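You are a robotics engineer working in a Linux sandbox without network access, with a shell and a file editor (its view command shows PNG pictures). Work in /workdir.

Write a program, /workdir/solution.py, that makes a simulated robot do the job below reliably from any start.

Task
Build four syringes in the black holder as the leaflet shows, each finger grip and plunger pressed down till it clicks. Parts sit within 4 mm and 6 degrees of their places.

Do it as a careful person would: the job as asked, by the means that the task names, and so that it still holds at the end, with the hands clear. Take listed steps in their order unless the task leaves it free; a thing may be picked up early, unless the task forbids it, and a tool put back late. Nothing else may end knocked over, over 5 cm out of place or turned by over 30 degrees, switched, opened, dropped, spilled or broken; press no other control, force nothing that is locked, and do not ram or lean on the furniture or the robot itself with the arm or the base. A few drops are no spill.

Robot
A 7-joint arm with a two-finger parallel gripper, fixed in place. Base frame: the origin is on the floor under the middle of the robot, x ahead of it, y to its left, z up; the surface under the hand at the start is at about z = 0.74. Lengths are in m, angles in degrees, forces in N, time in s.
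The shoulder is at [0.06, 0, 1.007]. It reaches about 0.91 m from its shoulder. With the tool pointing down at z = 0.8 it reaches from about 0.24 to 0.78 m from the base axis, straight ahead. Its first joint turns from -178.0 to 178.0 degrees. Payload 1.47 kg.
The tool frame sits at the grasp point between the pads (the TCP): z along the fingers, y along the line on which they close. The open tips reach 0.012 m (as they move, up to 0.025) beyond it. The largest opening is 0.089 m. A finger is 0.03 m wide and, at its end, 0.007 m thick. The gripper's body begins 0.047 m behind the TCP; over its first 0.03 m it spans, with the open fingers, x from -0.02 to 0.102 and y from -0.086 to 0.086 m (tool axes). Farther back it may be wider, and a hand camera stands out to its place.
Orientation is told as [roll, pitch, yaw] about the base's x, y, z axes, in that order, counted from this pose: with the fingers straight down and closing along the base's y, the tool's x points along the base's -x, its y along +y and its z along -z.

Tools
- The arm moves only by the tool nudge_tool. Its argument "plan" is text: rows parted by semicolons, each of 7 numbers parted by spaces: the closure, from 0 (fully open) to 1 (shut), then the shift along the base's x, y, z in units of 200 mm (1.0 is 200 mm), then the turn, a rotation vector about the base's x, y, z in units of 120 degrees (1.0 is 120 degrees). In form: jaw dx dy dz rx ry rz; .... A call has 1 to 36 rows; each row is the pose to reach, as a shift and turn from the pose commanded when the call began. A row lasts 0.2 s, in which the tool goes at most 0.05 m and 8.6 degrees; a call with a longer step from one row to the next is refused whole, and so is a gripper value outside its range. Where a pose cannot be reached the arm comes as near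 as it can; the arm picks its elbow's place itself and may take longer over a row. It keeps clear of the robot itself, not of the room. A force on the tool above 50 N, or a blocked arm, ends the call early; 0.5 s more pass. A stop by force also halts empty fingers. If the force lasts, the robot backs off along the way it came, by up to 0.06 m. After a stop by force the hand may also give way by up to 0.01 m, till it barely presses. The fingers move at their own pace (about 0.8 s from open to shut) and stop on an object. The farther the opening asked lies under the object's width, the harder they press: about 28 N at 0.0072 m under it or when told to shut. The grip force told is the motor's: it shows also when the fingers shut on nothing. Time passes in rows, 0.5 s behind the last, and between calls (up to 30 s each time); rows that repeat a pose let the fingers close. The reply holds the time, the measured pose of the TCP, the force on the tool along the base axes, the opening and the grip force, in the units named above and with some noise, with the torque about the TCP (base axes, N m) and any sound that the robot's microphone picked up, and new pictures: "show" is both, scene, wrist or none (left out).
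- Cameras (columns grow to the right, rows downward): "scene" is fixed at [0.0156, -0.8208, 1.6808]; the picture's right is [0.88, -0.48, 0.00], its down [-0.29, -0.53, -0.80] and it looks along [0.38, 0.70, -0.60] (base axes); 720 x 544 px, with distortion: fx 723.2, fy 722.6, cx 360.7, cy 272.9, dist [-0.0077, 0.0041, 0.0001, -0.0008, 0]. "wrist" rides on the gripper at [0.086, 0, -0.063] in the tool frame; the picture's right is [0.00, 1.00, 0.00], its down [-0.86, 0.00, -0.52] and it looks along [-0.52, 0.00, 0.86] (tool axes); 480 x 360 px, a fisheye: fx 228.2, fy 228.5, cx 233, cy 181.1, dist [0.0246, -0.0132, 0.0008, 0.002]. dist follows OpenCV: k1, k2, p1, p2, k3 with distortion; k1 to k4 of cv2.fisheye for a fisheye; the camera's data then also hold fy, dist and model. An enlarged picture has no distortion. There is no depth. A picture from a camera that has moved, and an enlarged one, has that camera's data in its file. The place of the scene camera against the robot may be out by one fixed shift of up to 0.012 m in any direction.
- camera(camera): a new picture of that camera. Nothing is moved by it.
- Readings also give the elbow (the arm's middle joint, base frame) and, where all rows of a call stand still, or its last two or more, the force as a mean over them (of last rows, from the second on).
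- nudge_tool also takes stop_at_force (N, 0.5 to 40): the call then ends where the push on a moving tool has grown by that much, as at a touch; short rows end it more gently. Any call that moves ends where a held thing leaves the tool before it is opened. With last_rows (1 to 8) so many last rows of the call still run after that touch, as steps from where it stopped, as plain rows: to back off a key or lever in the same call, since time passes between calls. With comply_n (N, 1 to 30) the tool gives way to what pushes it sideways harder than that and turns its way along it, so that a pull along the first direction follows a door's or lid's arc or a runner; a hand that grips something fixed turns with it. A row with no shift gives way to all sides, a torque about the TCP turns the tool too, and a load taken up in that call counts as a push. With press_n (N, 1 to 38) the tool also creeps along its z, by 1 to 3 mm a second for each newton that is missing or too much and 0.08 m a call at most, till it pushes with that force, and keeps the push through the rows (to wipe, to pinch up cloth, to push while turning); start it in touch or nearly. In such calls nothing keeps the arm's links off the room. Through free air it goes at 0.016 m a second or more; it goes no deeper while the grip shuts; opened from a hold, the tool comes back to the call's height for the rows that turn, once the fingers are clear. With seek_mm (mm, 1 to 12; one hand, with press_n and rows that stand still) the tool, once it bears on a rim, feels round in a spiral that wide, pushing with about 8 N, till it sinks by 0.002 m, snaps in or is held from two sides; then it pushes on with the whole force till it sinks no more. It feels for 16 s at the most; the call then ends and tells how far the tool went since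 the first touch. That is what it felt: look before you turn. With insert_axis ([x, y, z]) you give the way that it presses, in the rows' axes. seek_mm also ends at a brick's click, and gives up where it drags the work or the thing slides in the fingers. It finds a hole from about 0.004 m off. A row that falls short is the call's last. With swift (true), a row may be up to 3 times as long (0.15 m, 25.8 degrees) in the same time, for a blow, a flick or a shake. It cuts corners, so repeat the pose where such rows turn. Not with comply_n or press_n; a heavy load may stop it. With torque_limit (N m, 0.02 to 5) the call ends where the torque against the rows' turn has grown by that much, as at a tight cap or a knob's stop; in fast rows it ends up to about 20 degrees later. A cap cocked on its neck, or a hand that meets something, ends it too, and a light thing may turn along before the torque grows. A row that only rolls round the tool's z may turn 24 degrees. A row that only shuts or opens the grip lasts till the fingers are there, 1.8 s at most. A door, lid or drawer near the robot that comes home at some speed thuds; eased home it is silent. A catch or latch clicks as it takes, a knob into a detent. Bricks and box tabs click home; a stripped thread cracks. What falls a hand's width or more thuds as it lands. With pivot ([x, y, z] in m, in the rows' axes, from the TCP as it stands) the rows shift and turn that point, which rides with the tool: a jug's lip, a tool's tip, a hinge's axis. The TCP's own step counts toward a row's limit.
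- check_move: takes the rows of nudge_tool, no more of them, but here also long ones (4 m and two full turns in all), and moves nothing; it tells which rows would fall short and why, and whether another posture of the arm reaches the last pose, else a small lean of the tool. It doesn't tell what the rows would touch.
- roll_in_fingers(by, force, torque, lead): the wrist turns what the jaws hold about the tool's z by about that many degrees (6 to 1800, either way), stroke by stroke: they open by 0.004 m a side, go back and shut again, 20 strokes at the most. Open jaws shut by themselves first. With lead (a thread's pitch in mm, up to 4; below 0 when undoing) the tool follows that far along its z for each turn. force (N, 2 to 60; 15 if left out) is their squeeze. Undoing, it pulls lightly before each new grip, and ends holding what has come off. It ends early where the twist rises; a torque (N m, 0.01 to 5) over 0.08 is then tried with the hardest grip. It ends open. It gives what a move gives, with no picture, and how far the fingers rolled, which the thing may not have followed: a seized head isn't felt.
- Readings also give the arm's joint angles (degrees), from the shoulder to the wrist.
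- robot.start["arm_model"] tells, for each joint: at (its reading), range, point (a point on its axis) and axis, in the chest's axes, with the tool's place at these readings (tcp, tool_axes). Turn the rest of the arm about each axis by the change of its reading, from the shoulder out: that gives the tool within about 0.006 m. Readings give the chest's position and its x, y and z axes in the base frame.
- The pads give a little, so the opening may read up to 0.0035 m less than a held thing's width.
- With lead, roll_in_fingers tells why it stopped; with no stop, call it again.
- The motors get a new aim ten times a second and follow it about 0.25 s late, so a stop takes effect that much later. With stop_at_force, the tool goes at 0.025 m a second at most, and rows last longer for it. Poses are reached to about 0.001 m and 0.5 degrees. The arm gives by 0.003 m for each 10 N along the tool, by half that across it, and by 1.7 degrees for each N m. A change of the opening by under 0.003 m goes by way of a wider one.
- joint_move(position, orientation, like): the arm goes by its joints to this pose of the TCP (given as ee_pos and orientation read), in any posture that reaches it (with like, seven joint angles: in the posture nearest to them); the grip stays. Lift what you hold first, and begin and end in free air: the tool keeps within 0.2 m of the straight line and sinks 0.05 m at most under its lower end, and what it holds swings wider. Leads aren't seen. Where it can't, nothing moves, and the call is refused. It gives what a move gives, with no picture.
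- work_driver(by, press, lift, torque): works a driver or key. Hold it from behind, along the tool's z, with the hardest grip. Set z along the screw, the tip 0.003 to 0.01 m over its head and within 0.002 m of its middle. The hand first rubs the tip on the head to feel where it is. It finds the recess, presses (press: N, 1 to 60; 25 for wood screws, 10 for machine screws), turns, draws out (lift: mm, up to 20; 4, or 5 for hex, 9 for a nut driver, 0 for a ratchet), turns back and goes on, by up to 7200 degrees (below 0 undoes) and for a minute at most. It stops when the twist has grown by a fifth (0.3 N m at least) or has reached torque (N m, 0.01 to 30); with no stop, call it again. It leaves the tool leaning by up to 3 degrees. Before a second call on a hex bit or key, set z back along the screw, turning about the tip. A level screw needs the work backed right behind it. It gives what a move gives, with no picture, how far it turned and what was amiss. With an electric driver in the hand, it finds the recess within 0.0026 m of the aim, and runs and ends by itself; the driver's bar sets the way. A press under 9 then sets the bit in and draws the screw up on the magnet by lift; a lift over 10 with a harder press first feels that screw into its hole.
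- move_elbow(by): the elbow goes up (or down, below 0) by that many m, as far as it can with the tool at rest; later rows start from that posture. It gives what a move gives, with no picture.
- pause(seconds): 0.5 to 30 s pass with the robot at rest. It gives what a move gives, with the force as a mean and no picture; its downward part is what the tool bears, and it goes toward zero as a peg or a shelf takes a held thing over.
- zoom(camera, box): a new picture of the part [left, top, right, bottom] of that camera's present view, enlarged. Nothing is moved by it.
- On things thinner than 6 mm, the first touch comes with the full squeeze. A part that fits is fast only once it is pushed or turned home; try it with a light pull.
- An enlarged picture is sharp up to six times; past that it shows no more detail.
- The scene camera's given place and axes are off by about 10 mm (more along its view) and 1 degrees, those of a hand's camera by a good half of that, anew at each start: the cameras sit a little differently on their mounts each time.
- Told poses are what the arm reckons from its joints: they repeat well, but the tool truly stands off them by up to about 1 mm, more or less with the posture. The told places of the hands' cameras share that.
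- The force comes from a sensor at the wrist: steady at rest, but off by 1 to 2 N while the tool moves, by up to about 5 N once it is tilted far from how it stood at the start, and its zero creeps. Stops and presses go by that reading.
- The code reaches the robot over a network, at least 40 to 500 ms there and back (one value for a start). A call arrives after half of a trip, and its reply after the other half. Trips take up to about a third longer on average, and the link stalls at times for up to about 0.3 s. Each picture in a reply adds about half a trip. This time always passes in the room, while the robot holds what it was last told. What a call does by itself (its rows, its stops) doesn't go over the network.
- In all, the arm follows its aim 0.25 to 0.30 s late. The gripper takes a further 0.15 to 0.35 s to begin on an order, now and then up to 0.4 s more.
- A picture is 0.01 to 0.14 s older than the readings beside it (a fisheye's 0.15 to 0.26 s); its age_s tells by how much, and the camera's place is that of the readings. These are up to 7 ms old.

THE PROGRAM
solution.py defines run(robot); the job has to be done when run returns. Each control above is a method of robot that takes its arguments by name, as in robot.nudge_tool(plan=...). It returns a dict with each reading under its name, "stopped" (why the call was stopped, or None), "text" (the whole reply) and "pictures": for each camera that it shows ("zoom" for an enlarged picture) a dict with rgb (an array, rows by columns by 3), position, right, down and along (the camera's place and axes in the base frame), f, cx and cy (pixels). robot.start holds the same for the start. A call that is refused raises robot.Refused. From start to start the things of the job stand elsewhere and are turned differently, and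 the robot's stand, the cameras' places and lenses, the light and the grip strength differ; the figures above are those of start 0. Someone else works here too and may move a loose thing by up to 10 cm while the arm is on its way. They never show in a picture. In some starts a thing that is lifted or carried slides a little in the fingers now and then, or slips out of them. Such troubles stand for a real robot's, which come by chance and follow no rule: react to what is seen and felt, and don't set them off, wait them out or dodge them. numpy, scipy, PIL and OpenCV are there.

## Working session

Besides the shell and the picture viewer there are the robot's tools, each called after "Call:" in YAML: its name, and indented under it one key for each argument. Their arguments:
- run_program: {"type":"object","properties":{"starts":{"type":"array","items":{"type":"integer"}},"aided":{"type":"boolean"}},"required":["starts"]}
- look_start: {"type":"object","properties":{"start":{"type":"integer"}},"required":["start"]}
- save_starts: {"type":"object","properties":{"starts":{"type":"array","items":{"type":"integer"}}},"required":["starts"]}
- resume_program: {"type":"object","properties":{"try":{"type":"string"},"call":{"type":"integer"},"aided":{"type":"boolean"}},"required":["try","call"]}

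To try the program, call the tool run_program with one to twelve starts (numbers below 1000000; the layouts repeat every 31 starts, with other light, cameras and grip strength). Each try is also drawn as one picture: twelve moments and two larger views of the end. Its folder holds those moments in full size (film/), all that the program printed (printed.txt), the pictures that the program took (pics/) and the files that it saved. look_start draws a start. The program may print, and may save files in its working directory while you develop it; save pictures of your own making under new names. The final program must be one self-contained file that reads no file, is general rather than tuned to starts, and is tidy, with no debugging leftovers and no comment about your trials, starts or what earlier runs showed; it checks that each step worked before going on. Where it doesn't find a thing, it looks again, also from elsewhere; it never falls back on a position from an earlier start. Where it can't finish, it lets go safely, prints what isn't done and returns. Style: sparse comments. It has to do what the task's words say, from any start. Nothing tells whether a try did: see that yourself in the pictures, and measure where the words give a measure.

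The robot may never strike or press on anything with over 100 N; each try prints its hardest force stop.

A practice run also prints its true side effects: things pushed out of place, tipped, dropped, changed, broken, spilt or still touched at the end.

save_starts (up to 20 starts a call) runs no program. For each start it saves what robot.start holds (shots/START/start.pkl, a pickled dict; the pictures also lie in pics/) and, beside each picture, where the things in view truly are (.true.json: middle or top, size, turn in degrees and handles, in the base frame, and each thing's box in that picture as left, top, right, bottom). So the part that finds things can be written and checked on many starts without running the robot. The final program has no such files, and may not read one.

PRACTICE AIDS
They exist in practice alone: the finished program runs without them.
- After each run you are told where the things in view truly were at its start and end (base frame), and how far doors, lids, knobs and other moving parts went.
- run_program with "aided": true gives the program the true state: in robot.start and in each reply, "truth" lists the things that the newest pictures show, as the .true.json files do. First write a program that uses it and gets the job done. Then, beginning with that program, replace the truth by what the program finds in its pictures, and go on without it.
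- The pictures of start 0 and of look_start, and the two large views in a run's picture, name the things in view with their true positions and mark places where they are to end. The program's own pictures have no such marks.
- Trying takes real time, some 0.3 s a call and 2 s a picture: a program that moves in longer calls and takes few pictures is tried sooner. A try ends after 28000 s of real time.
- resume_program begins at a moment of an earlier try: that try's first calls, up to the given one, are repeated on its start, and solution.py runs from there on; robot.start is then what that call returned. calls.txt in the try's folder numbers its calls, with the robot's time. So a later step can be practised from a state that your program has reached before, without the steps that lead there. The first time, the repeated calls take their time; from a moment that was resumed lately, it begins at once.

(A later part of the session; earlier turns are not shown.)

Call:
run_program:
  starts: [332,333,334,335,336,337,338,339,340,341,342,343]
  aided: false

```text
start 332: the program ran to its end; ended at 748 s after 421 calls; force stops 0; side effects: none; picture: runs/050_start332/film.png
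truly, at the start (base frame, m): glass barrel middle [0.788, -0.247, 0.793], turned 97.0 degrees; glass barrel middle [0.443, -0.425, 0.759], turned 41.0 degrees; glass barrel middle [0.415, -0.266, 0.793], turned -107.0 degrees; glass barrel middle [0.728, -0.142, 0.793], turned 180.0 degrees; finger grip middle [0.41, -0.547, 0.745], turned -137.0 degrees; plunger middle [0.363, -0.607, 0.807], turned -139.0 degrees; finger grip middle [0.162, -0.454, 0.745], turned 140.0 degrees; plunger middle [0.326, -0.64, 0.807], turned -119.0 degrees; finger grip middle [0.242, -0.36, 0.745], turned 151.0 degrees; plunger middle [0.288, -0.672, 0.807], turned -99.0 degrees; finger grip middle [0.164, -0.647, 0.745], turned 168.0 degrees; plunger middle [0.25, -0.705, 0.807], turned -79.0 degrees; barrel stand middle [0.637, -0.23, 0.767], turned -38.0 degrees
truly, at the end (base frame, m): glass barrel middle [0.319, -0.512, 0.802], turned -93.0 degrees; glass barrel middle [0.454, -0.378, 0.801], turned 128.0 degrees; glass barrel middle [0.274, -0.559, 0.801], turned -46.0 degrees; glass barrel middle [0.5, -0.332, 0.802], turned 165.0 degrees; finger grip middle [0.454, -0.378, 0.855], turned 45.0 degrees; plunger middle [0.454, -0.378, 0.83], turned -49.0 degrees; finger grip middle [0.499, -0.332, 0.855], turned -135.0 degrees; plunger middle [0.499, -0.332, 0.83], turned 166.0 degrees; finger grip middle [0.319, -0.512, 0.855], turned 42.0 degrees; plunger middle [0.274, -0.559, 0.83], turned 7.0 degrees; finger grip middle [0.274, -0.559, 0.855], turned -134.0 degrees; plunger middle [0.319, -0.512, 0.83], turned -34.0 degrees; barrel stand middle [0.637, -0.23, 0.767], turned -38.0 degrees
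All four syringes are built.

start 333: the program ran to its end; ended at 711 s after 397 calls; force stops 0; side effects: none; picture: runs/050_start333/film.png
truly, at the start (base frame, m): glass barrel middle [0.44, 0.209, 0.793], turned -85.0 degrees; glass barrel middle [0.633, 0.153, 0.793], turned 113.0 degrees; glass barrel middle [0.461, 0.149, 0.793], turned 47.0 degrees; glass barrel middle [0.433, 0.297, 0.793], turned -165.0 degrees; finger grip middle [0.382, 0.132, 0.745], turned 167.0 degrees; plunger middle [0.728, -0.215, 0.807], turned -126.0 degrees; finger grip middle [0.444, -0.237, 0.745], turned -18.0 degrees; plunger middle [0.698, -0.255, 0.807], turned -106.0 degrees; finger grip middle [0.396, 0.364, 0.745], turned 174.0 degrees; plunger middle [0.669, -0.296, 0.807], turned -86.0 degrees; finger grip middle [0.411, -0.037, 0.745], turned 168.0 degrees; plunger middle [0.639, -0.336, 0.807], turned -66.0 degrees
truly, at the end (base frame, m): glass barrel middle [0.538, -0.102, 0.802], turned 153.0 degrees; glass barrel middle [0.538, -0.037, 0.801], turned -82.0 degrees; glass barrel middle [0.538, 0.153, 0.801], turned -29.0 degrees; glass barrel middle [0.538, 0.218, 0.801], turned 120.0 degrees; finger grip middle [0.538, 0.218, 0.855], turned -90.0 degrees; plunger middle [0.538, 0.153, 0.83], turned -157.0 degrees; finger grip middle [0.538, -0.102, 0.855], turned -92.0 degrees; plunger middle [0.538, -0.102, 0.83], turned 178.0 degrees; finger grip middle [0.538, -0.037, 0.855], turned 90.0 degrees; plunger middle [0.538, 0.218, 0.83], turned 49.0 degrees; finger grip middle [0.538, 0.153, 0.855], turned 90.0 degrees; plunger middle [0.538, -0.037, 0.83], turned 54.0 degrees; barrel stand middle [0.608, 0.358, 0.767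], turned 0.0 degrees; leaflet middle [0.815, 0.128, 0.873], turned -101.0 degrees
All four syringes are built.

start 334: the program ran to its end; ended at 708 s after 388 calls; force stops 0; side effects: none; picture: runs/050_start334/film.png
truly, at the start (base frame, m): glass barrel middle [0.609, 0.447, 0.793], turned 58.0 degrees; glass barrel middle [0.498, 0.214, 0.793], turned 161.0 degrees; glass barrel middle [0.58, 0.037, 0.759], turned 94.0 degrees; glass barrel middle [0.703, -0.024, 0.793], turned 25.0 degrees; finger grip middle [0.519, 0.095, 0.745], turned 40.0 degrees; plunger middle [0.678, -0.206, 0.807], turned -103.0 degrees; finger grip middle [0.676, 0.042, 0.745], turned 102.0 degrees; plunger middle [0.667, -0.255, 0.807], turned -83.0 degrees; finger grip middle [0.412, -0.117, 0.745], turned 160.0 degrees; plunger middle [0.656, -0.304, 0.807], turned -63.0 degrees; finger grip middle [0.694, -0.1, 0.745], turned -126.0 degrees; plunger middle [0.645, -0.353, 0.807], turned -43.0 degrees; plunger stand middle [0.662, -0.28, 0.755], turned -13.0 degrees
truly, at the end (base frame, m): glass barrel middle [0.588, -0.087, 0.801], turned -48.0 degrees; glass barrel middle [0.588, -0.152, 0.801], turned 100.0 degrees; glass barrel middle [0.588, 0.103, 0.801], turned 88.0 degrees; glass barrel middle [0.588, 0.168, 0.802], turned -50.0 degrees; finger grip middle [0.588, 0.168, 0.855], turned -91.0 degrees; plunger middle [0.588, 0.103, 0.83], turned 2.0 degrees; finger grip middle [0.588, 0.103, 0.855], turned 91.0 degrees; plunger middle [0.588, -0.152, 0.83], turned -113.0 degrees; finger grip middle [0.588, -0.152, 0.855], turned -90.0 degrees; plunger middle [0.588, -0.087, 0.83], turned 27.0 degrees; finger grip middle [0.588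, -0.087, 0.855], turned -92.0 degrees; plunger middle [0.588, 0.168, 0.83], turned -57.0 degrees; barrel stand middle [0.658, 0.308, 0.767], turned 0.0 degrees
All four syringes are built.

start 335: the program ran to its end; ended at 691 s after 389 calls; force stops 0; side effects: none; picture: runs/050_start335/film.png
truly, at the start (base frame, m): glass barrel middle [0.412, 0.342, 0.793], turned -155.0 degrees; glass barrel middle [0.471, 0.283, 0.793], turned 109.0 degrees; glass barrel middle [0.438, 0.174, 0.793], turned -60.0 degrees; glass barrel middle [0.657, 0.309, 0.793], turned 17.0 degrees; finger grip middle [0.637, -0.005, 0.745], turned -18.0 degrees; plunger middle [0.568, -0.17, 0.807], turned -109.0 degrees; finger grip middle [0.438, 0.272, 0.745], turned -15.0 degrees; plunger middle [0.551, -0.217, 0.807], turned -89.0 degrees; finger grip middle [0.445, -0.046, 0.745], turned -131.0 degrees; plunger middle [0.535, -0.264, 0.807], turned -69.0 degrees; finger grip middle [0.671, -0.131, 0.745], turned 54.0 degrees; plunger middle [0.518, -0.311, 0.807], turned -49.0 degrees; leaflet middle [0.822, 0.16, 0.873], turned -80.0 degrees
truly, at the end (base frame, m): glass barrel middle [0.538, 0.013, 0.801], turned 11.0 degrees; glass barrel middle [0.538, -0.052, 0.801], turned 111.0 degrees; glass barrel middle [0.538, 0.203, 0.801], turned -176.0 degrees; glass barrel middle [0.538, 0.268, 0.801], turned 18.0 degrees; finger grip middle [0.538, 0.013, 0.855], turned -90.0 degrees; plunger middle [0.538, 0.268, 0.83], turned 25.0 degrees; finger grip middle [0.538, 0.268, 0.855], turned -89.0 degrees; plunger middle [0.538, 0.013, 0.83], turned 15.0 degrees; finger grip middle [0.538, 0.203, 0.855], turned 89.0 degrees; plunger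 middle [0.538, 0.203, 0.83], turned 51.0 degrees; finger grip middle [0.538, -0.052, 0.855], turned -88.0 degrees; plunger middle [0.538, -0.052, 0.83], turned 101.0 degrees; barrel stand middle [0.608, 0.408, 0.767], turned 0.0 degrees
All four syringes are built.

start 336: the program ran to its end; ended at 844 s after 434 calls; force stops 0; side effects: none; picture: runs/050_start336/film.png
truly, at the start (base frame, m): glass barrel middle [0.599, 0.125, 0.793], turned 47.0 degrees; glass barrel middle [0.486, 0.328, 0.793], turned -8.0 degrees; glass barrel middle [0.649, 0.458, 0.793], turned -144.0 degrees; glass barrel middle [0.598, -0.006, 0.793], turned 87.0 degrees; finger grip middle [0.432, 0.179, 0.745], turned 117.0 degrees; plunger middle [0.617, -0.239, 0.807], turned -84.0 degrees; finger grip middle [0.35, 0.135, 0.745], turned 155.0 degrees; plunger middle [0.623, -0.289, 0.807], turned -64.0 degrees; finger grip middle [0.661, -0.101, 0.745], turned 176.0 degrees; plunger middle [0.628, -0.339, 0.807], turned -44.0 degrees; finger grip middle [0.414, -0.04, 0.745], turned -84.0 degrees; plunger middle [0.633, -0.388, 0.807], turned -24.0 degrees; plunger stand middle [0.625, -0.314, 0.755], turned 6.0 degrees
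truly, at the end (base frame, m): glass barrel middle [0.538, 0.168, 0.802], turned -73.0 degrees; glass barrel middle [0.538, -0.087, 0.801], turned 9.0 degrees; glass barrel middle [0.538, -0.152, 0.802], turned 180.0 degrees; glass barrel middle [0.538, 0.103, 0.801], turned -92.0 degrees; finger grip middle [0.538, 0.168, 0.855], turned 89.0 degrees; plunger middle [0.538, -0.152, 0.83], turned -9.0 degrees; finger grip middle [0.538, 0.103, 0.855], turned 90.0 degrees; plunger middle [0.538, 0.103, 0.83], turned 26.0 degrees; finger grip middle [0.538, -0.087, 0.855], turned 89.0 degrees; plunger middle [0.538, 0.168, 0.83], turned 46.0 degrees; finger grip middle [0.538, -0.152, 0.855], turned -89.0 degrees; plunger middle [0.538, -0.087, 0.83], turned -84.0 degrees; barrel stand middle [0.608, 0.308, 0.767], turned 0.0 degrees
Setback: a finger grip is not where it was.
All four syringes are built.

start 337: the program ran to its end; ended at 819 s after 437 calls; force stops 0; side effects: none; picture: runs/050_start337/film.png
truly, at the start (base frame, m): glass barrel middle [0.592, 0.262, 0.793], turned -32.0 degrees; glass barrel middle [0.656, 0.083, 0.759], turned 44.0 degrees; glass barrel middle [0.505, 0.24, 0.793], turned 121.0 degrees; glass barrel middle [0.462, 0.113, 0.793], turned 81.0 degrees; finger grip middle [0.6, 0.338, 0.745], turned 172.0 degrees; plunger middle [0.598, -0.18, 0.807], turned -96.0 degrees; finger grip middle [0.515, 0.269, 0.745], turned 107.0 degrees; plunger middle [0.593, -0.23, 0.807], turned -76.0 degrees; finger grip middle [0.719, 0.018, 0.745], turned 55.0 degrees; plunger middle [0.588, -0.28, 0.807], turned -56.0 degrees; finger grip middle [0.482, -0.041, 0.745], turned 106.0 degrees; plunger middle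 [0.583, -0.329, 0.807], turned -36.0 degrees
truly, at the end (base frame, m): glass barrel middle [0.638, 0.218, 0.801], turned -178.0 degrees; glass barrel middle [0.638, 0.153, 0.802], turned -128.0 degrees; glass barrel middle [0.638, -0.102, 0.801], turned 30.0 degrees; glass barrel middle [0.638, -0.037, 0.801], turned 7.0 degrees; finger grip middle [0.638, -0.037, 0.855], turned 88.0 degrees; plunger middle [0.638, 0.218, 0.83], turned -171.0 degrees; finger grip middle [0.638, 0.218, 0.855], turned -92.0 degrees; plunger middle [0.638, 0.152, 0.83], turned 21.0 degrees; finger grip middle [0.638, -0.102, 0.855], turned 88.0 degrees; plunger middle [0.638, -0.102, 0.83], turned 80.0 degrees; finger grip middle [0.638, 0.152, 0.855], turned 90.0 degrees; plunger middle [0.638, -0.037, 0.83], turned -124.0 degrees
All four syringes are built.

start 338: the program ran to its end; ended at 681 s after 383 calls; force stops 0; side effects: none; picture: runs/050_start338/film.png
truly, at the start (base frame, m): glass barrel middle [0.45, 0.334, 0.793], turned 79.0 degrees; glass barrel middle [0.477, 0.184, 0.793], turned 120.0 degrees; glass barrel middle [0.587, 0.074, 0.793], turned 78.0 degrees; glass barrel middle [0.601, -0.022, 0.755], turned -53.0 degrees; finger grip middle [0.436, 0.106, 0.745], turned 37.0 degrees; plunger middle [0.557, -0.258, 0.807], turned -73.0 degrees; finger grip middle [0.419, 0.301, 0.745], turned 24.0 degrees; plunger middle [0.571, -0.306, 0.807], turned -53.0 degrees; finger grip middle [0.342, 0.075, 0.745], turned -46.0 degrees; plunger middle [0.586, -0.354, 0.807], turned -33.0 degrees; finger grip middle [0.646, -0.021, 0.745], turned 21.0 degrees; plunger middle [0.6, -0.402, 0.807], turned -13.0 degrees
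truly, at the end (base frame, m): glass barrel middle [0.538, 0.103, 0.802], turned -23.0 degrees; glass barrel middle [0.538, 0.168, 0.801], turned 93.0 degrees; glass barrel middle [0.538, -0.087, 0.801], turned -58.0 degrees; finger grip middle [0.538, -0.152, 0.855], turned -90.0 degrees; plunger middle [0.538, -0.152, 0.83], turned 2.0 degrees; finger grip middle [0.538, 0.168, 0.855], turned -91.0 degrees; plunger middle [0.538, -0.087, 0.83], turned -23.0 degrees; finger grip middle [0.538, 0.103, 0.855], turned -90.0 degrees; plunger middle [0.538, 0.103, 0.83], turned 42.0 degrees; finger grip middle [0.538, -0.087, 0.855], turned -90.0 degrees; plunger middle [0.538, 0.168, 0.83], turned 152.0 degrees; barrel stand middle [0.608, 0.308, 0.767], turned 0.0 degrees
All four syringes are built.

start 339: the program ran to its end; ended at 738 s after 391 calls; force stops 0; side effects: none; picture: runs/050_start339/film.png
truly, at the start (base frame, m): glass barrel middle [0.585, 0.436, 0.793], turned 14.0 degrees; glass barrel middle [0.517, 0.445, 0.793], turned 145.0 degrees; glass barrel middle [0.573, 0.078, 0.759], turned -55.0 degrees; glass barrel middle [0.47, 0.265, 0.793], turned -179.0 degrees; finger grip middle [0.666, 0.065, 0.745], turned 143.0 degrees; plunger middle [0.734, -0.149, 0.807], turned -122.0 degrees; finger grip middle [0.399, 0.288, 0.745], turned 89.0 degrees; plunger middle [0.707, -0.191, 0.807], turned -102.0 degrees; finger grip middle [0.55, -0.147, 0.745], turned 115.0 degrees; plunger middle [0.68, -0.234, 0.807], turned -82.0 degrees; finger grip middle [0.44, 0.1, 0.745], turned 105.0 degrees; plunger middle [0.654, -0.276, 0.807], turned -62.0 degrees
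truly, at the end (base frame, m): glass barrel middle [0.588, 0.203, 0.801], turned 0.0 degrees; glass barrel middle [0.588, -0.053, 0.801], turned 157.0 degrees; glass barrel middle [0.588, 0.013, 0.801], turned -42.0 degrees; glass barrel middle [0.588, 0.268, 0.801], turned -132.0 degrees; finger grip middle [0.588, 0.203, 0.855], turned -90.0 degrees; plunger middle [0.588, 0.203, 0.83], turned 162.0 degrees; finger grip middle [0.588, 0.268, 0.855], turned -89.0 degrees; plunger middle [0.588, 0.268, 0.83], turned 3.0 degrees; finger grip middle [0.588, -0.052, 0.855], turned 87.0 degrees; plunger middle [0.588, -0.052, 0.83], turned -157.0 degrees; finger grip middle [0.588, 0.013, 0.855], turned -90.0 degrees; plunger middle [0.588, 0.013, 0.83], turned 58.0 degrees; barrel stand middle [0.658, 0.408, 0.767], turned 0.0 degrees
All four syringes are built.

start 340: the program ran to its end; ended at 679 s after 383 calls; force stops 0; side effects: none; picture: runs/050_start340/film.png
truly, at the start (base frame, m): glass barrel middle [0.531, 0.537, 0.793], turned 169.0 degrees; glass barrel middle [0.583, 0.381, 0.793], turned -176.0 degrees; glass barrel middle [0.433, 0.375, 0.793], turned 149.0 degrees; glass barrel middle [0.665, 0.061, 0.793], turned -152.0 degrees; finger grip middle [0.424, 0.257, 0.745], turned 42.0 degrees; plunger middle [0.69, -0.144, 0.807], turned -114.0 degrees; finger grip middle [0.539, -0.138, 0.745], turned 167.0 degrees; plunger middle [0.67, -0.19, 0.807], turned -94.0 degrees; finger grip middle [0.429, -0.035, 0.745], turned -168.0 degrees; plunger middle [0.649, -0.235, 0.807], turned -74.0 degrees; finger grip middle [0.646, 0.08, 0.745], turned 19.0 degrees; plunger middle [0.629, -0.281, 0.807], turned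 -54.0 degrees
truly, at the end (base frame, m): glass barrel middle [0.538, 0.013, 0.801], turned 93.0 degrees; glass barrel middle [0.538, 0.268, 0.801], turned 50.0 degrees; glass barrel middle [0.538, 0.203, 0.801], turned 89.0 degrees; glass barrel middle [0.538, -0.052, 0.801], turned 90.0 degrees; finger grip middle [0.538, 0.203, 0.855], turned 90.0 degrees; plunger middle [0.538, 0.203, 0.83], turned -174.0 degrees; finger grip middle [0.538, -0.052, 0.855], turned -88.0 degrees; plunger middle [0.538, 0.013, 0.83], turned -109.0 degrees; finger grip middle [0.538, 0.013, 0.855], turned -90.0 degrees; plunger middle [0.538, -0.052, 0.83], turned 46.0 degrees; finger grip middle [0.538, 0.268, 0.855], turned 90.0 degrees; plunger middle [0.538, 0.268, 0.83], turned 66.0 degrees; barrel stand middle [0.622, 0.422, 0.767], turned 9.0 degrees
All four syringes are built.

start 341: the program ran to its end; ended at 719 s after 413 calls; force stops 0; side effects: none; picture: runs/050_start341/film.png
truly, at the start (base frame, m): glass barrel middle [0.515, 0.351, 0.793], turned 159.0 degrees; glass barrel middle [0.588, 0.23, 0.793], turned -63.0 degrees; glass barrel middle [0.689, 0.377, 0.793], turned 24.0 degrees; glass barrel middle [0.454, 0.164, 0.752], turned 38.0 degrees; finger grip middle [0.446, 0.086, 0.745], turned 12.0 degrees; plunger middle [0.613, -0.199, 0.807], turned -58.0 degrees; finger grip middle [0.438, 0.42, 0.745], turned 143.0 degrees; plunger middle [0.64, -0.242, 0.807], turned -38.0 degrees; finger grip middle [0.32, 0.109, 0.745], turned -79.0 degrees; plunger middle [0.666, -0.284, 0.807], turned -18.0 degrees; finger grip middle [0.642, 0.142, 0.745], turned 28.0 degrees; plunger middle [0.692, -0.327, 0.807], turned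 2.0 degrees
truly, at the end (base frame, m): glass barrel middle [0.538, 0.218, 0.801], turned 96.0 degrees; glass barrel middle [0.538, -0.102, 0.801], turned -56.0 degrees; glass barrel middle [0.538, -0.037, 0.801], turned 69.0 degrees; glass barrel middle [0.538, 0.153, 0.801], turned -107.0 degrees; finger grip middle [0.538, -0.037, 0.855], turned 90.0 degrees; plunger middle [0.538, 0.153, 0.83], turned 10.0 degrees; finger grip middle [0.538, -0.102, 0.855], turned -90.0 degrees; plunger middle [0.538, -0.102, 0.83], turned -76.0 degrees; finger grip middle [0.538, 0.218, 0.855], turned -90.0 degrees; plunger middle [0.538, 0.218, 0.83], turned 57.0 degrees; finger grip middle [0.538, 0.153, 0.855], turned -90.0 degrees; plunger middle [0.538, -0.037, 0.83], turned -13.0 degrees; barrel stand middle [0.608, 0.358, 0.767], turned 0.0 degrees; leaflet middle [0.815, 0.11, 0.873], turned -87.0 degrees
All four syringes are built.

start 342: the program ran to its end; ended at 836 s after 402 calls; force stops 0; side effects: none; picture: runs/050_start342/film.png
truly, at the start (base frame, m): glass barrel middle [0.492, 0.248, 0.793], turned 1.0 degrees; glass barrel middle [0.518, 0.372, 0.793], turned 124.0 degrees; glass barrel middle [0.637, 0.507, 0.793], turned 99.0 degrees; glass barrel middle [0.413, 0.08, 0.793], turned -23.0 degrees; finger grip middle [0.562, 0.307, 0.745], turned -91.0 degrees; plunger middle [0.679, -0.161, 0.807], turned -98.0 degrees; finger grip middle [0.367, -0.078, 0.745], turned -158.0 degrees; plunger middle [0.672, -0.21, 0.807], turned -78.0 degrees; finger grip middle [0.463, -0.077, 0.745], turned -143.0 degrees; plunger middle [0.665, -0.26, 0.807], turned -58.0 degrees; finger grip middle [0.672, -0.052, 0.745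], turned 126.0 degrees; plunger middle [0.659, -0.309, 0.807], turned -38.0 degrees; plunger stand middle [0.669, -0.235, 0.755], turned -8.0 degrees
truly, at the end (base frame, m): glass barrel middle [0.588, 0.153, 0.801], turned 17.0 degrees; glass barrel middle [0.588, -0.037, 0.801], turned 152.0 degrees; glass barrel middle [0.588, 0.218, 0.801], turned -89.0 degrees; glass barrel middle [0.588, -0.102, 0.801], turned -159.0 degrees; finger grip middle [0.588, 0.218, 0.855], turned -90.0 degrees; plunger middle [0.588, 0.153, 0.83], turned 7.0 degrees; finger grip middle [0.588, -0.037, 0.855], turned 88.0 degrees; plunger middle [0.588, -0.102, 0.83], turned 57.0 degrees; finger grip middle [0.588, 0.153, 0.855], turned -90.0 degrees; plunger middle [0.588, 0.218, 0.83], turned -137.0 degrees; finger grip middle [0.588, -0.102, 0.855], turned -89.0 degrees; plunger middle [0.588, -0.037, 0.83], turned 112.0 degrees; barrel stand middle [0.658, 0.358, 0.767], turned 0.0 degrees
Setback: fell short.
All four syringes are built.

start 343: the program ran to its end; ended at 822 s after 382 calls; force stops 0; side effects: none; picture: runs/050_start343/film.png
truly, at the start (base frame, m): glass barrel middle [0.495, 0.184, 0.793], turned 118.0 degrees; glass barrel middle [0.553, 0.356, 0.793], turned -177.0 degrees; glass barrel middle [0.475, 0.264, 0.793], turned -18.0 degrees; glass barrel middle [0.791, 0.34, 0.775], turned -95.0 degrees; finger grip middle [0.748, 0.157, 0.745], turned -90.0 degrees; plunger middle [0.582, -0.198, 0.807], turned -73.0 degrees; finger grip middle [0.479, 0.129, 0.745], turned 70.0 degrees; plunger middle [0.596, -0.246, 0.807], turned -53.0 degrees; finger grip middle [0.469, -0.087, 0.745], turned 169.0 degrees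; plunger middle [0.61, -0.294, 0.807], turned -33.0 degrees; finger grip middle [0.735, 0.014, 0.745], turned -2.0 degrees; plunger middle [0.625, -0.342, 0.807], turned -13.0 degrees; plunger stand middle [0.603, -0.27, 0.755], turned 17.0 degrees
truly, at the end (base frame, m): glass barrel middle [0.638, -0.037, 0.802], turned -18.0 degrees; glass barrel middle [0.638, 0.218, 0.801], turned 152.0 degrees; glass barrel middle [0.638, 0.153, 0.801], turned -63.0 degrees; glass barrel middle [0.638, -0.102, 0.801], turned -159.0 degrees; finger grip middle [0.638, -0.102, 0.855], turned -89.0 degrees; plunger middle [0.638, -0.102, 0.83], turned 2.0 degrees; finger grip middle [0.638, 0.153, 0.855], turned -90.0 degrees; plunger middle [0.638, 0.153, 0.83], turned 22.0 degrees; finger grip middle [0.638, 0.218, 0.855], turned 90.0 degrees; plunger middle [0.638, 0.218, 0.83], turned -77.0 degrees; finger grip middle [0.638, -0.037, 0.855], turned -90.0 degrees; plunger middle [0.638, -0.037, 0.83], turned 47.0 degrees
All four syringes are built.
```

View /workdir/runs/050_start338/film.png

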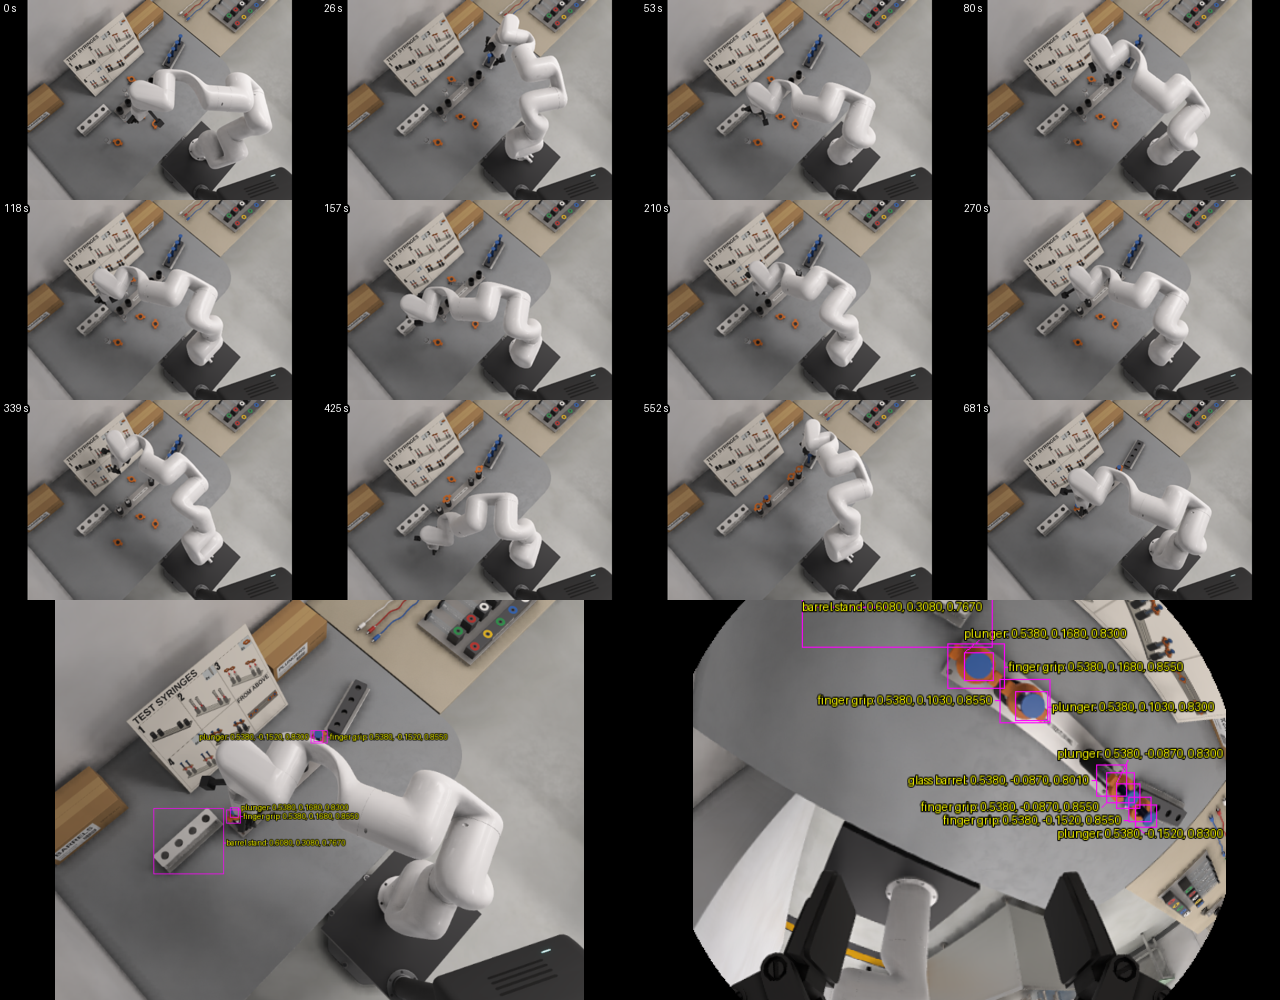

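Call:
run_program:
  starts: [344,345,346,347,348,349,350,351,352,353,354,355]
  aided: false

```text
start 344: the program ran to its end; ended at 707 s after 399 calls; force stops 0; side effects: none; picture: runs/051_start344/film.png
truly, at the start (base frame, m): glass barrel middle [0.539, 0.327, 0.793], turned 127.0 degrees; glass barrel middle [0.414, 0.107, 0.793], turned 50.0 degrees; glass barrel middle [0.669, 0.502, 0.793], turned -135.0 degrees; glass barrel middle [0.458, 0.042, 0.793], turned -145.0 degrees; finger grip middle [0.329, 0.132, 0.745], turned -18.0 degrees; plunger middle [0.546, -0.233, 0.807], turned -98.0 degrees; finger grip middle [0.306, -0.126, 0.745], turned 130.0 degrees; plunger middle [0.539, -0.282, 0.807], turned -78.0 degrees; finger grip middle [0.639, 0.147, 0.745], turned -169.0 degrees; plunger middle [0.532, -0.332, 0.807], turned -58.0 degrees; finger grip middle [0.693, -0.159, 0.745], turned 60.0 degrees; plunger middle [0.524, -0.381, 0.807], turned -38.0 degrees; plunger stand middle [0.535, -0.307, 0.755], turned -8.0 degrees
truly, at the end (base frame, m): glass barrel middle [0.538, 0.218, 0.801], turned 176.0 degrees; glass barrel middle [0.538, -0.102, 0.802], turned -68.0 degrees; glass barrel middle [0.538, 0.153, 0.802], turned -101.0 degrees; glass barrel middle [0.538, -0.037, 0.801], turned 36.0 degrees; finger grip middle [0.538, 0.218, 0.855], turned 91.0 degrees; plunger middle [0.538, -0.102, 0.83], turned -8.0 degrees; finger grip middle [0.538, 0.153, 0.855], turned -89.0 degrees; plunger middle [0.538, -0.037, 0.83], turned -162.0 degrees; finger grip middle [0.539, -0.102, 0.855], turned 92.0 degrees; plunger middle [0.538, 0.153, 0.83], turned -133.0 degrees; finger grip middle [0.538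, -0.037, 0.855], turned 90.0 degrees; plunger middle [0.538, 0.218, 0.83], turned 98.0 degrees; barrel stand middle [0.608, 0.358, 0.767], turned 0.0 degrees; leaflet middle [0.812, 0.139, 0.873], turned -92.0 degrees
All four syringes are built.

start 345: the program ran to its end; ended at 886 s after 452 calls; force stops 0; side effects: none; picture: runs/051_start345/film.png
truly, at the start (base frame, m): glass barrel middle [0.548, 0.542, 0.793], turned 70.0 degrees; glass barrel middle [0.653, 0.367, 0.793], turned 145.0 degrees; glass barrel middle [0.656, 0.613, 0.793], turned 88.0 degrees; glass barrel middle [0.626, 0.113, 0.793], turned -51.0 degrees; finger grip middle [0.423, 0.132, 0.745], turned -89.0 degrees; plunger middle [0.721, -0.084, 0.807], turned -92.0 degrees; finger grip middle [0.481, 0.412, 0.745], turned -32.0 degrees; plunger middle [0.72, -0.134, 0.807], turned -72.0 degrees; finger grip middle [0.362, -0.024, 0.745], turned 87.0 degrees; plunger middle [0.718, -0.184, 0.807], turned -52.0 degrees; finger grip middle [0.636, 0.247, 0.745], turned 68.0 degrees; plunger middle [0.716, -0.234, 0.807], turned -32.0 degrees
truly, at the end (base frame, m): glass barrel middle [0.538, -0.002, 0.801], turned 38.0 degrees; glass barrel middle [0.538, 0.318, 0.801], turned 117.0 degrees; glass barrel middle [0.538, 0.063, 0.801], turned -1.0 degrees; glass barrel middle [0.538, 0.253, 0.801], turned -50.0 degrees; finger grip middle [0.538, 0.063, 0.855], turned -90.0 degrees; plunger middle [0.538, 0.063, 0.83], turned -2.0 degrees; finger grip middle [0.538, -0.002, 0.855], turned 89.0 degrees; plunger middle [0.538, 0.318, 0.83], turned 28.0 degrees; finger grip middle [0.538, 0.318, 0.855], turned -90.0 degrees; plunger middle [0.538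, -0.002, 0.83], turned -157.0 degrees; finger grip middle [0.538, 0.253, 0.855], turned 90.0 degrees; plunger middle [0.538, 0.253, 0.83], turned 77.0 degrees; barrel stand middle [0.608, 0.458, 0.767], turned 0.0 degrees
Setback: a barrel is not where it was.
All four syringes are built.

start 346: the program ran to its end; ended at 736 s after 386 calls; force stops 0; side effects: none; picture: runs/051_start346/film.png
truly, at the start (base frame, m): glass barrel middle [0.464, 0.133, 0.793], turned 19.0 degrees; glass barrel middle [0.553, 0.36, 0.793], turned -17.0 degrees; glass barrel middle [0.469, 0.281, 0.753], turned 140.0 degrees; glass barrel middle [0.552, 0.512, 0.793], turned -152.0 degrees; finger grip middle [0.508, 0.346, 0.745], turned -20.0 degrees; plunger middle [0.651, -0.197, 0.807], turned -86.0 degrees; finger grip middle [0.386, 0.255, 0.745], turned 104.0 degrees; plunger middle [0.655, -0.247, 0.807], turned -66.0 degrees; finger grip middle [0.656, 0.137, 0.745], turned 168.0 degrees; plunger middle [0.658, -0.297, 0.807], turned -46.0 degrees; finger grip middle [0.424, -0.188, 0.745], turned -40.0 degrees; plunger middle [0.662, -0.347, 0.807], turned -26.0 degrees
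truly, at the end (base frame, m): glass barrel middle [0.538, -0.102, 0.801], turned 33.0 degrees; glass barrel middle [0.538, -0.037, 0.801], turned -48.0 degrees; glass barrel middle [0.538, 0.218, 0.802], turned -132.0 degrees; glass barrel middle [0.538, 0.153, 0.801], turned -142.0 degrees; finger grip middle [0.538, -0.102, 0.855], turned 90.0 degrees; plunger middle [0.538, -0.037, 0.83], turned 169.0 degrees; finger grip middle [0.538, 0.153, 0.855], turned -90.0 degrees; plunger middle [0.538, 0.153, 0.83], turned -21.0 degrees; finger grip middle [0.538, -0.037, 0.855], turned -90.0 degrees; plunger middle [0.538, -0.102, 0.83], turned 29.0 degrees; finger grip middle [0.538, 0.218, 0.855], turned 90.0 degrees; plunger middle [0.538, 0.218, 0.83], turned 94.0 degrees; barrel stand middle [0.605, 0.358, 0.767], turned 4.0 degrees
All four syringes are built.

start 347: the program ran to its end; ended at 768 s after 388 calls; force stops 0; side effects: none; picture: runs/051_start347/film.png
truly, at the start (base frame, m): glass barrel middle [0.579, 0.521, 0.793], turned 91.0 degrees; glass barrel middle [0.454, 0.212, 0.793], turned 85.0 degrees; glass barrel middle [0.633, 0.524, 0.793], turned 6.0 degrees; glass barrel middle [0.561, 0.13, 0.759], turned 109.0 degrees; finger grip middle [0.433, 0.243, 0.745], turned 108.0 degrees; plunger middle [0.65, -0.199, 0.807], turned -62.0 degrees; finger grip middle [0.629, 0.115, 0.745], turned 73.0 degrees; plunger middle [0.673, -0.244, 0.807], turned -42.0 degrees; finger grip middle [0.371, -0.085, 0.745], turned -34.0 degrees; plunger middle [0.697, -0.288, 0.807], turned -22.0 degrees; finger grip middle [0.635, -0.003, 0.745], turned -71.0 degrees; plunger middle [0.721, -0.332, 0.807], turned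 -2.0 degrees; plunger stand middle [0.685, -0.266, 0.755], turned 28.0 degrees
truly, at the end (base frame, m): glass barrel middle [0.538, -0.037, 0.802], turned 131.0 degrees; glass barrel middle [0.538, 0.153, 0.802], turned -50.0 degrees; glass barrel middle [0.538, 0.218, 0.802], turned -99.0 degrees; glass barrel middle [0.538, -0.102, 0.801], turned 29.0 degrees; finger grip middle [0.538, 0.218, 0.855], turned 90.0 degrees; plunger middle [0.538, 0.218, 0.83], turned -1.0 degrees; finger grip middle [0.538, -0.102, 0.855], turned 91.0 degrees; plunger middle [0.538, -0.037, 0.83], turned 18.0 degrees; finger grip middle [0.538, 0.153, 0.855], turned 89.0 degrees; plunger middle [0.538, -0.102, 0.83], turned -142.0 degrees; finger grip middle [0.538, -0.037, 0.855], turned -92.0 degrees; plunger middle [0.538, 0.153, 0.83], turned 58.0 degrees; barrel stand middle [0.608, 0.358, 0.767], turned 0.0 degrees; leaflet middle [0.796, 0.099, 0.873], turned -91.0 degrees
All four syringes are built.

start 348: the program ran to its end; ended at 746 s after 401 calls; force stops 0; side effects: none; picture: runs/051_start348/film.png
truly, at the start (base frame, m): glass barrel middle [0.481, 0.448, 0.793], turned 95.0 degrees; glass barrel middle [0.7, 0.562, 0.793], turned -178.0 degrees; glass barrel middle [0.437, 0.311, 0.793], turned 37.0 degrees; glass barrel middle [0.688, 0.513, 0.793], turned -110.0 degrees; finger grip middle [0.376, 0.277, 0.745], turned 105.0 degrees; plunger middle [0.612, -0.085, 0.807], turned -82.0 degrees; finger grip middle [0.414, -0.047, 0.745], turned 104.0 degrees; plunger middle [0.619, -0.134, 0.807], turned -62.0 degrees; finger grip middle [0.511, -0.119, 0.745], turned -103.0 degrees; plunger middle [0.626, -0.184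, 0.807], turned -42.0 degrees; finger grip middle [0.408, 0.136, 0.745], turned -146.0 degrees; plunger middle [0.633, -0.233, 0.807], turned -22.0 degrees; plunger stand middle [0.622, -0.159, 0.755], turned 8.0 degrees
truly, at the end (base frame, m): glass barrel middle [0.538, 0.318, 0.802], turned -12.0 degrees; glass barrel middle [0.538, -0.002, 0.801], turned 175.0 degrees; glass barrel middle [0.538, 0.253, 0.801], turned 35.0 degrees; glass barrel middle [0.538, 0.063, 0.801], turned 25.0 degrees; finger grip middle [0.538, 0.063, 0.855], turned -89.0 degrees; plunger middle [0.538, 0.253, 0.83], turned -162.0 degrees; finger grip middle [0.538, -0.002, 0.855], turned 90.0 degrees; plunger middle [0.538, -0.002, 0.83], turned -167.0 degrees; finger grip middle [0.538, 0.318, 0.855], turned 89.0 degrees; plunger middle [0.538, 0.318, 0.83], turned 48.0 degrees; finger grip middle [0.538, 0.253, 0.855], turned -90.0 degrees; plunger middle [0.538, 0.063, 0.83], turned -97.0 degrees; barrel stand middle [0.608, 0.458, 0.767], turned 0.0 degrees
All four syringes are built.

start 349: the program ran to its end; ended at 745 s after 412 calls; force stops 0; side effects: none; picture: runs/051_start349/film.png
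truly, at the start (base frame, m): glass barrel middle [0.584, 0.2, 0.793], turned 64.0 degrees; glass barrel middle [0.492, 0.417, 0.793], turned 40.0 degrees; glass barrel middle [0.624, 0.353, 0.793], turned 70.0 degrees; glass barrel middle [0.468, 0.334, 0.793], turned 71.0 degrees; finger grip middle [0.426, 0.296, 0.745], turned 3.0 degrees; plunger middle [0.648, -0.218, 0.807], turned -95.0 degrees; finger grip middle [0.436, 0.052, 0.745], turned -40.0 degrees; plunger middle [0.644, -0.268, 0.807], turned -75.0 degrees; finger grip middle [0.346, 0.057, 0.745], turned -35.0 degrees; plunger middle [0.64, -0.318, 0.807], turned -55.0 degrees; finger grip middle [0.655, 0.168, 0.745], turned 46.0 degrees; plunger middle [0.635, -0.368, 0.807], turned -35.0 degrees; plunger stand middle [0.642, -0.293, 0.755], turned -5.0 degrees
truly, at the end (base frame, m): glass barrel middle [0.538, 0.153, 0.801], turned 109.0 degrees; glass barrel middle [0.538, -0.102, 0.801], turned -118.0 degrees; glass barrel middle [0.538, -0.037, 0.802], turned 146.0 degrees; glass barrel middle [0.538, 0.218, 0.802], turned -32.0 degrees; finger grip middle [0.538, 0.218, 0.855], turned -87.0 degrees; plunger middle [0.538, -0.037, 0.83], turned -170.0 degrees; finger grip middle [0.538, -0.037, 0.855], turned -88.0 degrees; plunger middle [0.538, 0.153, 0.83], turned -154.0 degrees; finger grip middle [0.538, -0.102, 0.855], turned 89.0 degrees; plunger middle [0.538, -0.102, 0.83], turned -143.0 degrees; finger grip middle [0.538, 0.153, 0.855], turned -90.0 degrees; plunger middle [0.538, 0.218, 0.83], turned 55.0 degrees; barrel stand middle [0.57, 0.379, 0.767], turned 4.0 degrees
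All four syringes are built.

start 350: the program ran to its end; ended at 677 s after 382 calls; force stops 0; side effects: none; picture: runs/051_start350/film.png
truly, at the start (base frame, m): glass barrel middle [0.66, 0.13, 0.793], turned 101.0 degrees; glass barrel middle [0.475, 0.361, 0.793], turned -21.0 degrees; glass barrel middle [0.532, 0.34, 0.793], turned -21.0 degrees; glass barrel middle [0.541, 0.06, 0.759], turned 108.0 degrees; finger grip middle [0.417, 0.212, 0.745], turned -178.0 degrees; plunger middle [0.632, -0.209, 0.807], turned -78.0 degrees; finger grip middle [0.656, 0.172, 0.745], turned 159.0 degrees; plunger middle [0.642, -0.258, 0.807], turned -58.0 degrees; finger grip middle [0.376, 0.129, 0.745], turned 172.0 degrees; plunger middle [0.652, -0.307, 0.807], turned -38.0 degrees; finger grip middle [0.363, -0.168, 0.745], turned -13.0 degrees; plunger middle [0.663, -0.356, 0.807], turned -18.0 degrees
truly, at the end (base frame, m): glass barrel middle [0.538, -0.102, 0.801], turned -20.0 degrees; glass barrel middle [0.538, -0.037, 0.801], turned 24.0 degrees; glass barrel middle [0.538, 0.218, 0.801], turned 15.0 degrees; glass barrel middle [0.538, 0.153, 0.801], turned 70.0 degrees; finger grip middle [0.538, -0.037, 0.855], turned 90.0 degrees; plunger middle [0.538, 0.153, 0.83], turned 42.0 degrees; finger grip middle [0.538, 0.153, 0.855], turned 91.0 degrees; plunger middle [0.538, 0.218, 0.83], turned -148.0 degrees; finger grip middle [0.538, -0.102, 0.855], turned 90.0 degrees; plunger middle [0.538, -0.102, 0.83], turned 112.0 degrees; finger grip middle [0.538, 0.218, 0.855], turned 91.0 degrees; plunger middle [0.538, -0.037, 0.83], turned 72.0 degrees; barrel stand middle [0.608, 0.358, 0.767], turned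 0.0 degrees; leaflet middle [0.812, 0.165, 0.873], turned -90.0 degrees
All four syringes are built.

start 351: the program ran to its end; ended at 849 s after 396 calls; force stops 0; side effects: none; picture: runs/051_start351/film.png
truly, at the start (base frame, m): glass barrel middle [0.77, 0.374, 0.793], turned 76.0 degrees; glass barrel middle [0.499, 0.168, 0.793], turned 42.0 degrees; glass barrel middle [0.709, 0.524, 0.793], turned -135.0 degrees; glass barrel middle [0.614, 0.321, 0.793], turned -59.0 degrees; finger grip middle [0.501, 0.249, 0.745], turned -123.0 degrees; plunger middle [0.681, -0.231, 0.807], turned -95.0 degrees; finger grip middle [0.516, -0.143, 0.745], turned 89.0 degrees; plunger middle [0.677, -0.281, 0.807], turned -75.0 degrees; finger grip middle [0.753, 0.08, 0.745], turned -108.0 degrees; plunger middle [0.673, -0.331, 0.807], turned -55.0 degrees; finger grip middle [0.714, -0.114, 0.745], turned 4.0 degrees; plunger middle [0.669, -0.38, 0.807], turned -35.0 degrees; plunger stand middle [0.675, -0.306, 0.755], turned -5.0 degrees
truly, at the end (base frame, m): glass barrel middle [0.638, -0.037, 0.801], turned -15.0 degrees; glass barrel middle [0.638, -0.102, 0.801], turned -80.0 degrees; glass barrel middle [0.638, 0.153, 0.801], turned -30.0 degrees; glass barrel middle [0.638, 0.218, 0.801], turned 90.0 degrees; finger grip middle [0.638, 0.218, 0.855], turned -91.0 degrees; plunger middle [0.638, -0.102, 0.83], turned -170.0 degrees; finger grip middle [0.638, -0.102, 0.855], turned -92.0 degrees; plunger middle [0.638, 0.153, 0.83], turned 30.0 degrees; finger grip middle [0.638, 0.153, 0.855], turned 91.0 degrees; plunger middle [0.638, 0.218, 0.83], turned 51.0 degrees; finger grip middle [0.638, -0.037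, 0.855], turned 90.0 degrees; plunger middle [0.638, -0.037, 0.83], turned 41.0 degrees
All four syringes are built.

start 352: the program ran to its end; ended at 816 s after 424 calls; force stops 0; side effects: none; picture: runs/051_start352/film.png
truly, at the start (base frame, m): glass barrel middle [0.666, 0.464, 0.793], turned 38.0 degrees; glass barrel middle [0.51, 0.386, 0.793], turned 39.0 degrees; glass barrel middle [0.518, -0.024, 0.759], turned -47.0 degrees; glass barrel middle [0.427, -0.055, 0.793], turned 9.0 degrees; finger grip middle [0.265, -0.053, 0.745], turned -80.0 degrees; plunger middle [0.546, -0.261, 0.807], turned -70.0 degrees; finger grip middle [0.625, -0.091, 0.745], turned 118.0 degrees; plunger middle [0.563, -0.308, 0.807], turned -50.0 degrees; finger grip middle [0.411, 0.225, 0.745], turned -178.0 degrees; plunger middle [0.581, -0.355, 0.807], turned -30.0 degrees; finger grip middle [0.691, -0.224, 0.745], turned -113.0 degrees; plunger middle [0.598, -0.402, 0.807], turned -10.0 degrees; leaflet middle [0.814, 0.056, 0.873], turned -91.0 degrees; plunger stand middle [0.572, -0.331, 0.755], turned 20.0 degrees
truly, at the end (base frame, m): glass barrel middle [0.538, 0.168, 0.801], turned 143.0 degrees; glass barrel middle [0.538, 0.103, 0.801], turned 9.0 degrees; glass barrel middle [0.538, -0.087, 0.802], turned -33.0 degrees; glass barrel middle [0.538, -0.152, 0.801], turned -21.0 degrees; finger grip middle [0.538, -0.087, 0.855], turned -87.0 degrees; plunger middle [0.538, -0.152, 0.83], turned 6.0 degrees; finger grip middle [0.538, -0.152, 0.855], turned 89.0 degrees; plunger middle [0.538, 0.103, 0.83], turned 14.0 degrees; finger grip middle [0.537, 0.168, 0.855], turned 90.0 degrees; plunger middle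 [0.538, -0.087, 0.83], turned 45.0 degrees; finger grip middle [0.538, 0.103, 0.855], turned -90.0 degrees; plunger middle [0.538, 0.168, 0.83], turned 80.0 degrees; barrel stand middle [0.608, 0.308, 0.767], turned 0.0 degrees; leaflet middle [0.814, 0.056, 0.873], turned -91.0 degrees
All four syringes are built.

start 353: the program ran to its end; ended at 798 s after 455 calls; force stops 0; side effects: none; picture: runs/051_start353/film.png
truly, at the start (base frame, m): glass barrel middle [0.553, 0.541, 0.793], turned -85.0 degrees; glass barrel middle [0.701, 0.334, 0.753], turned -108.0 degrees; glass barrel middle [0.627, 0.117, 0.793], turned -22.0 degrees; glass barrel middle [0.469, 0.142, 0.793], turned -137.0 degrees; finger grip middle [0.332, 0.256, 0.745], turned -152.0 degrees; plunger middle [0.5, -0.173, 0.807], turned -75.0 degrees; finger grip middle [0.465, 0.342, 0.745], turned -43.0 degrees; plunger middle [0.513, -0.221, 0.807], turned -55.0 degrees; finger grip middle [0.654, -0.237, 0.745], turned 155.0 degrees; plunger middle [0.526, -0.269, 0.807], turned -35.0 degrees; finger grip middle [0.649, 0.224, 0.745], turned 37.0 degrees; plunger middle [0.539, -0.317, 0.807], turned -15.0 degrees; barrel stand middle [0.608, 0.39, 0.767], turned 8.0 degrees
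truly, at the end (base frame, m): glass barrel middle [0.538, 0.268, 0.801], turned -133.0 degrees; glass barrel middle [0.539, 0.013, 0.801], turned 152.0 degrees; glass barrel middle [0.538, -0.052, 0.801], turned -140.0 degrees; glass barrel middle [0.538, 0.203, 0.801], turned -91.0 degrees; finger grip middle [0.538, -0.052, 0.855], turned 90.0 degrees; plunger middle [0.538, -0.052, 0.83], turned -4.0 degrees; finger grip middle [0.538, 0.203, 0.855], turned -89.0 degrees; plunger middle [0.538, 0.268, 0.83], turned 15.0 degrees; finger grip middle [0.538, 0.268, 0.855], turned 88.0 degrees; plunger middle [0.538, 0.203, 0.83], turned -106.0 degrees; finger grip middle [0.539, 0.013, 0.855], turned 90.0 degrees; plunger middle [0.539, 0.013, 0.83], turned 60.0 degrees; barrel stand middle [0.608, 0.39, 0.767], turned 8.0 degrees
Setback: stopped in row 13: the held thing left the tool; the commanded pose is now the measured one.
All four syringes are built.

start 354: the program ran to its end; ended at 863 s after 434 calls; force stops 0; side effects: none; picture: runs/051_start354/film.png
truly, at the start (base frame, m): glass barrel middle [0.442, 0.389, 0.793], turned -174.0 degrees; glass barrel middle [0.439, 0.273, 0.793], turned 175.0 degrees; glass barrel middle [0.517, 0.224, 0.801], turned 118.0 degrees; glass barrel middle [0.593, 0.158, 0.753], turned 23.0 degrees; finger grip middle [0.406, 0.035, 0.745], turned -174.0 degrees; plunger middle [0.551, -0.152, 0.807], turned -87.0 degrees; finger grip middle [0.413, -0.039, 0.745], turned 161.0 degrees; plunger middle [0.554, -0.202, 0.807], turned -67.0 degrees; finger grip middle [0.423, 0.119, 0.745], turned 28.0 degrees; plunger middle [0.556, -0.252, 0.807], turned -47.0 degrees; finger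 grip middle [0.644, 0.061, 0.745], turned 69.0 degrees; plunger middle [0.559, -0.302, 0.807], turned -27.0 degrees; barrel stand middle [0.608, 0.408, 0.767], turned 0.0 degrees; leaflet middle [0.799, 0.214, 0.873], turned -86.0 degrees
truly, at the end (base frame, m): glass barrel middle [0.538, 0.268, 0.802], turned 140.0 degrees; glass barrel middle [0.538, 0.013, 0.802], turned 145.0 degrees; glass barrel middle [0.538, -0.052, 0.802], turned -91.0 degrees; glass barrel middle [0.538, 0.203, 0.801], turned -78.0 degrees; finger grip middle [0.538, 0.013, 0.855], turned 91.0 degrees; plunger middle [0.538, 0.013, 0.83], turned 168.0 degrees; finger grip middle [0.538, -0.052, 0.855], turned -90.0 degrees; plunger middle [0.538, 0.268, 0.83], turned 38.0 degrees; finger grip middle [0.538, 0.203, 0.855], turned -90.0 degrees; plunger middle [0.538, -0.052, 0.83], turned -152.0 degrees; finger grip middle [0.538, 0.268, 0.855], turned -90.0 degrees; plunger middle [0.538, 0.203, 0.83], turned 63.0 degrees; barrel stand middle [0.608, 0.408, 0.767], turned 0.0 degrees; leaflet middle [0.799, 0.214, 0.873], turned -86.0 degrees
Setback: a finger grip is not where it was.
All four syringes are built.

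start 355: the program ran to its end; ended at 944 s after 493 calls; force stops 0; side effects: none; picture: runs/051_start355/film.png
truly, at the start (base frame, m): glass barrel middle [0.694, -0.012, 0.793], turned -161.0 degrees; glass barrel middle [0.821, -0.013, 0.793], turned 138.0 degrees; glass barrel middle [0.585, -0.031, 0.793], turned -145.0 degrees; glass barrel middle [0.616, -0.203, 0.759], turned 43.0 degrees; finger grip middle [0.643, -0.294, 0.745], turned -16.0 degrees; plunger middle [0.511, -0.497, 0.807], turned -112.0 degrees; finger grip middle [0.701, -0.22, 0.745], turned 1.0 degrees; plunger middle [0.493, -0.543, 0.807], turned -92.0 degrees; finger grip middle [0.27, -0.348, 0.745], turned -23.0 degrees; plunger middle [0.474, -0.59, 0.807], turned -72.0 degrees; finger grip middle [0.431, -0.315, 0.745], turned -83.0 degrees; plunger middle [0.455, -0.636, 0.807], turned -52.0 degrees
truly, at the end (base frame, m): glass barrel middle [0.531, -0.3, 0.802], turned 108.0 degrees; glass barrel middle [0.711, -0.12, 0.802], turned 35.0 degrees; glass barrel middle [0.485, -0.346, 0.802], turned 126.0 degrees; glass barrel middle [0.666, -0.166, 0.801], turned -71.0 degrees; finger grip middle [0.711, -0.12, 0.855], turned 45.0 degrees; plunger middle [0.532, -0.3, 0.83], turned -37.0 degrees; finger grip middle [0.666, -0.166, 0.855], turned 44.0 degrees; plunger middle [0.711, -0.12, 0.83], turned -6.0 degrees; finger grip middle [0.532, -0.3, 0.855], turned -136.0 degrees; plunger middle [0.666, -0.166, 0.83], turned -46.0 degrees; finger grip middle [0.485, -0.346, 0.855], turned -135.0 degrees; plunger middle [0.485, -0.346, 0.83], turned 0.0 degrees
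Setback: a finger grip is not where it was.
All four syringes are built.
```

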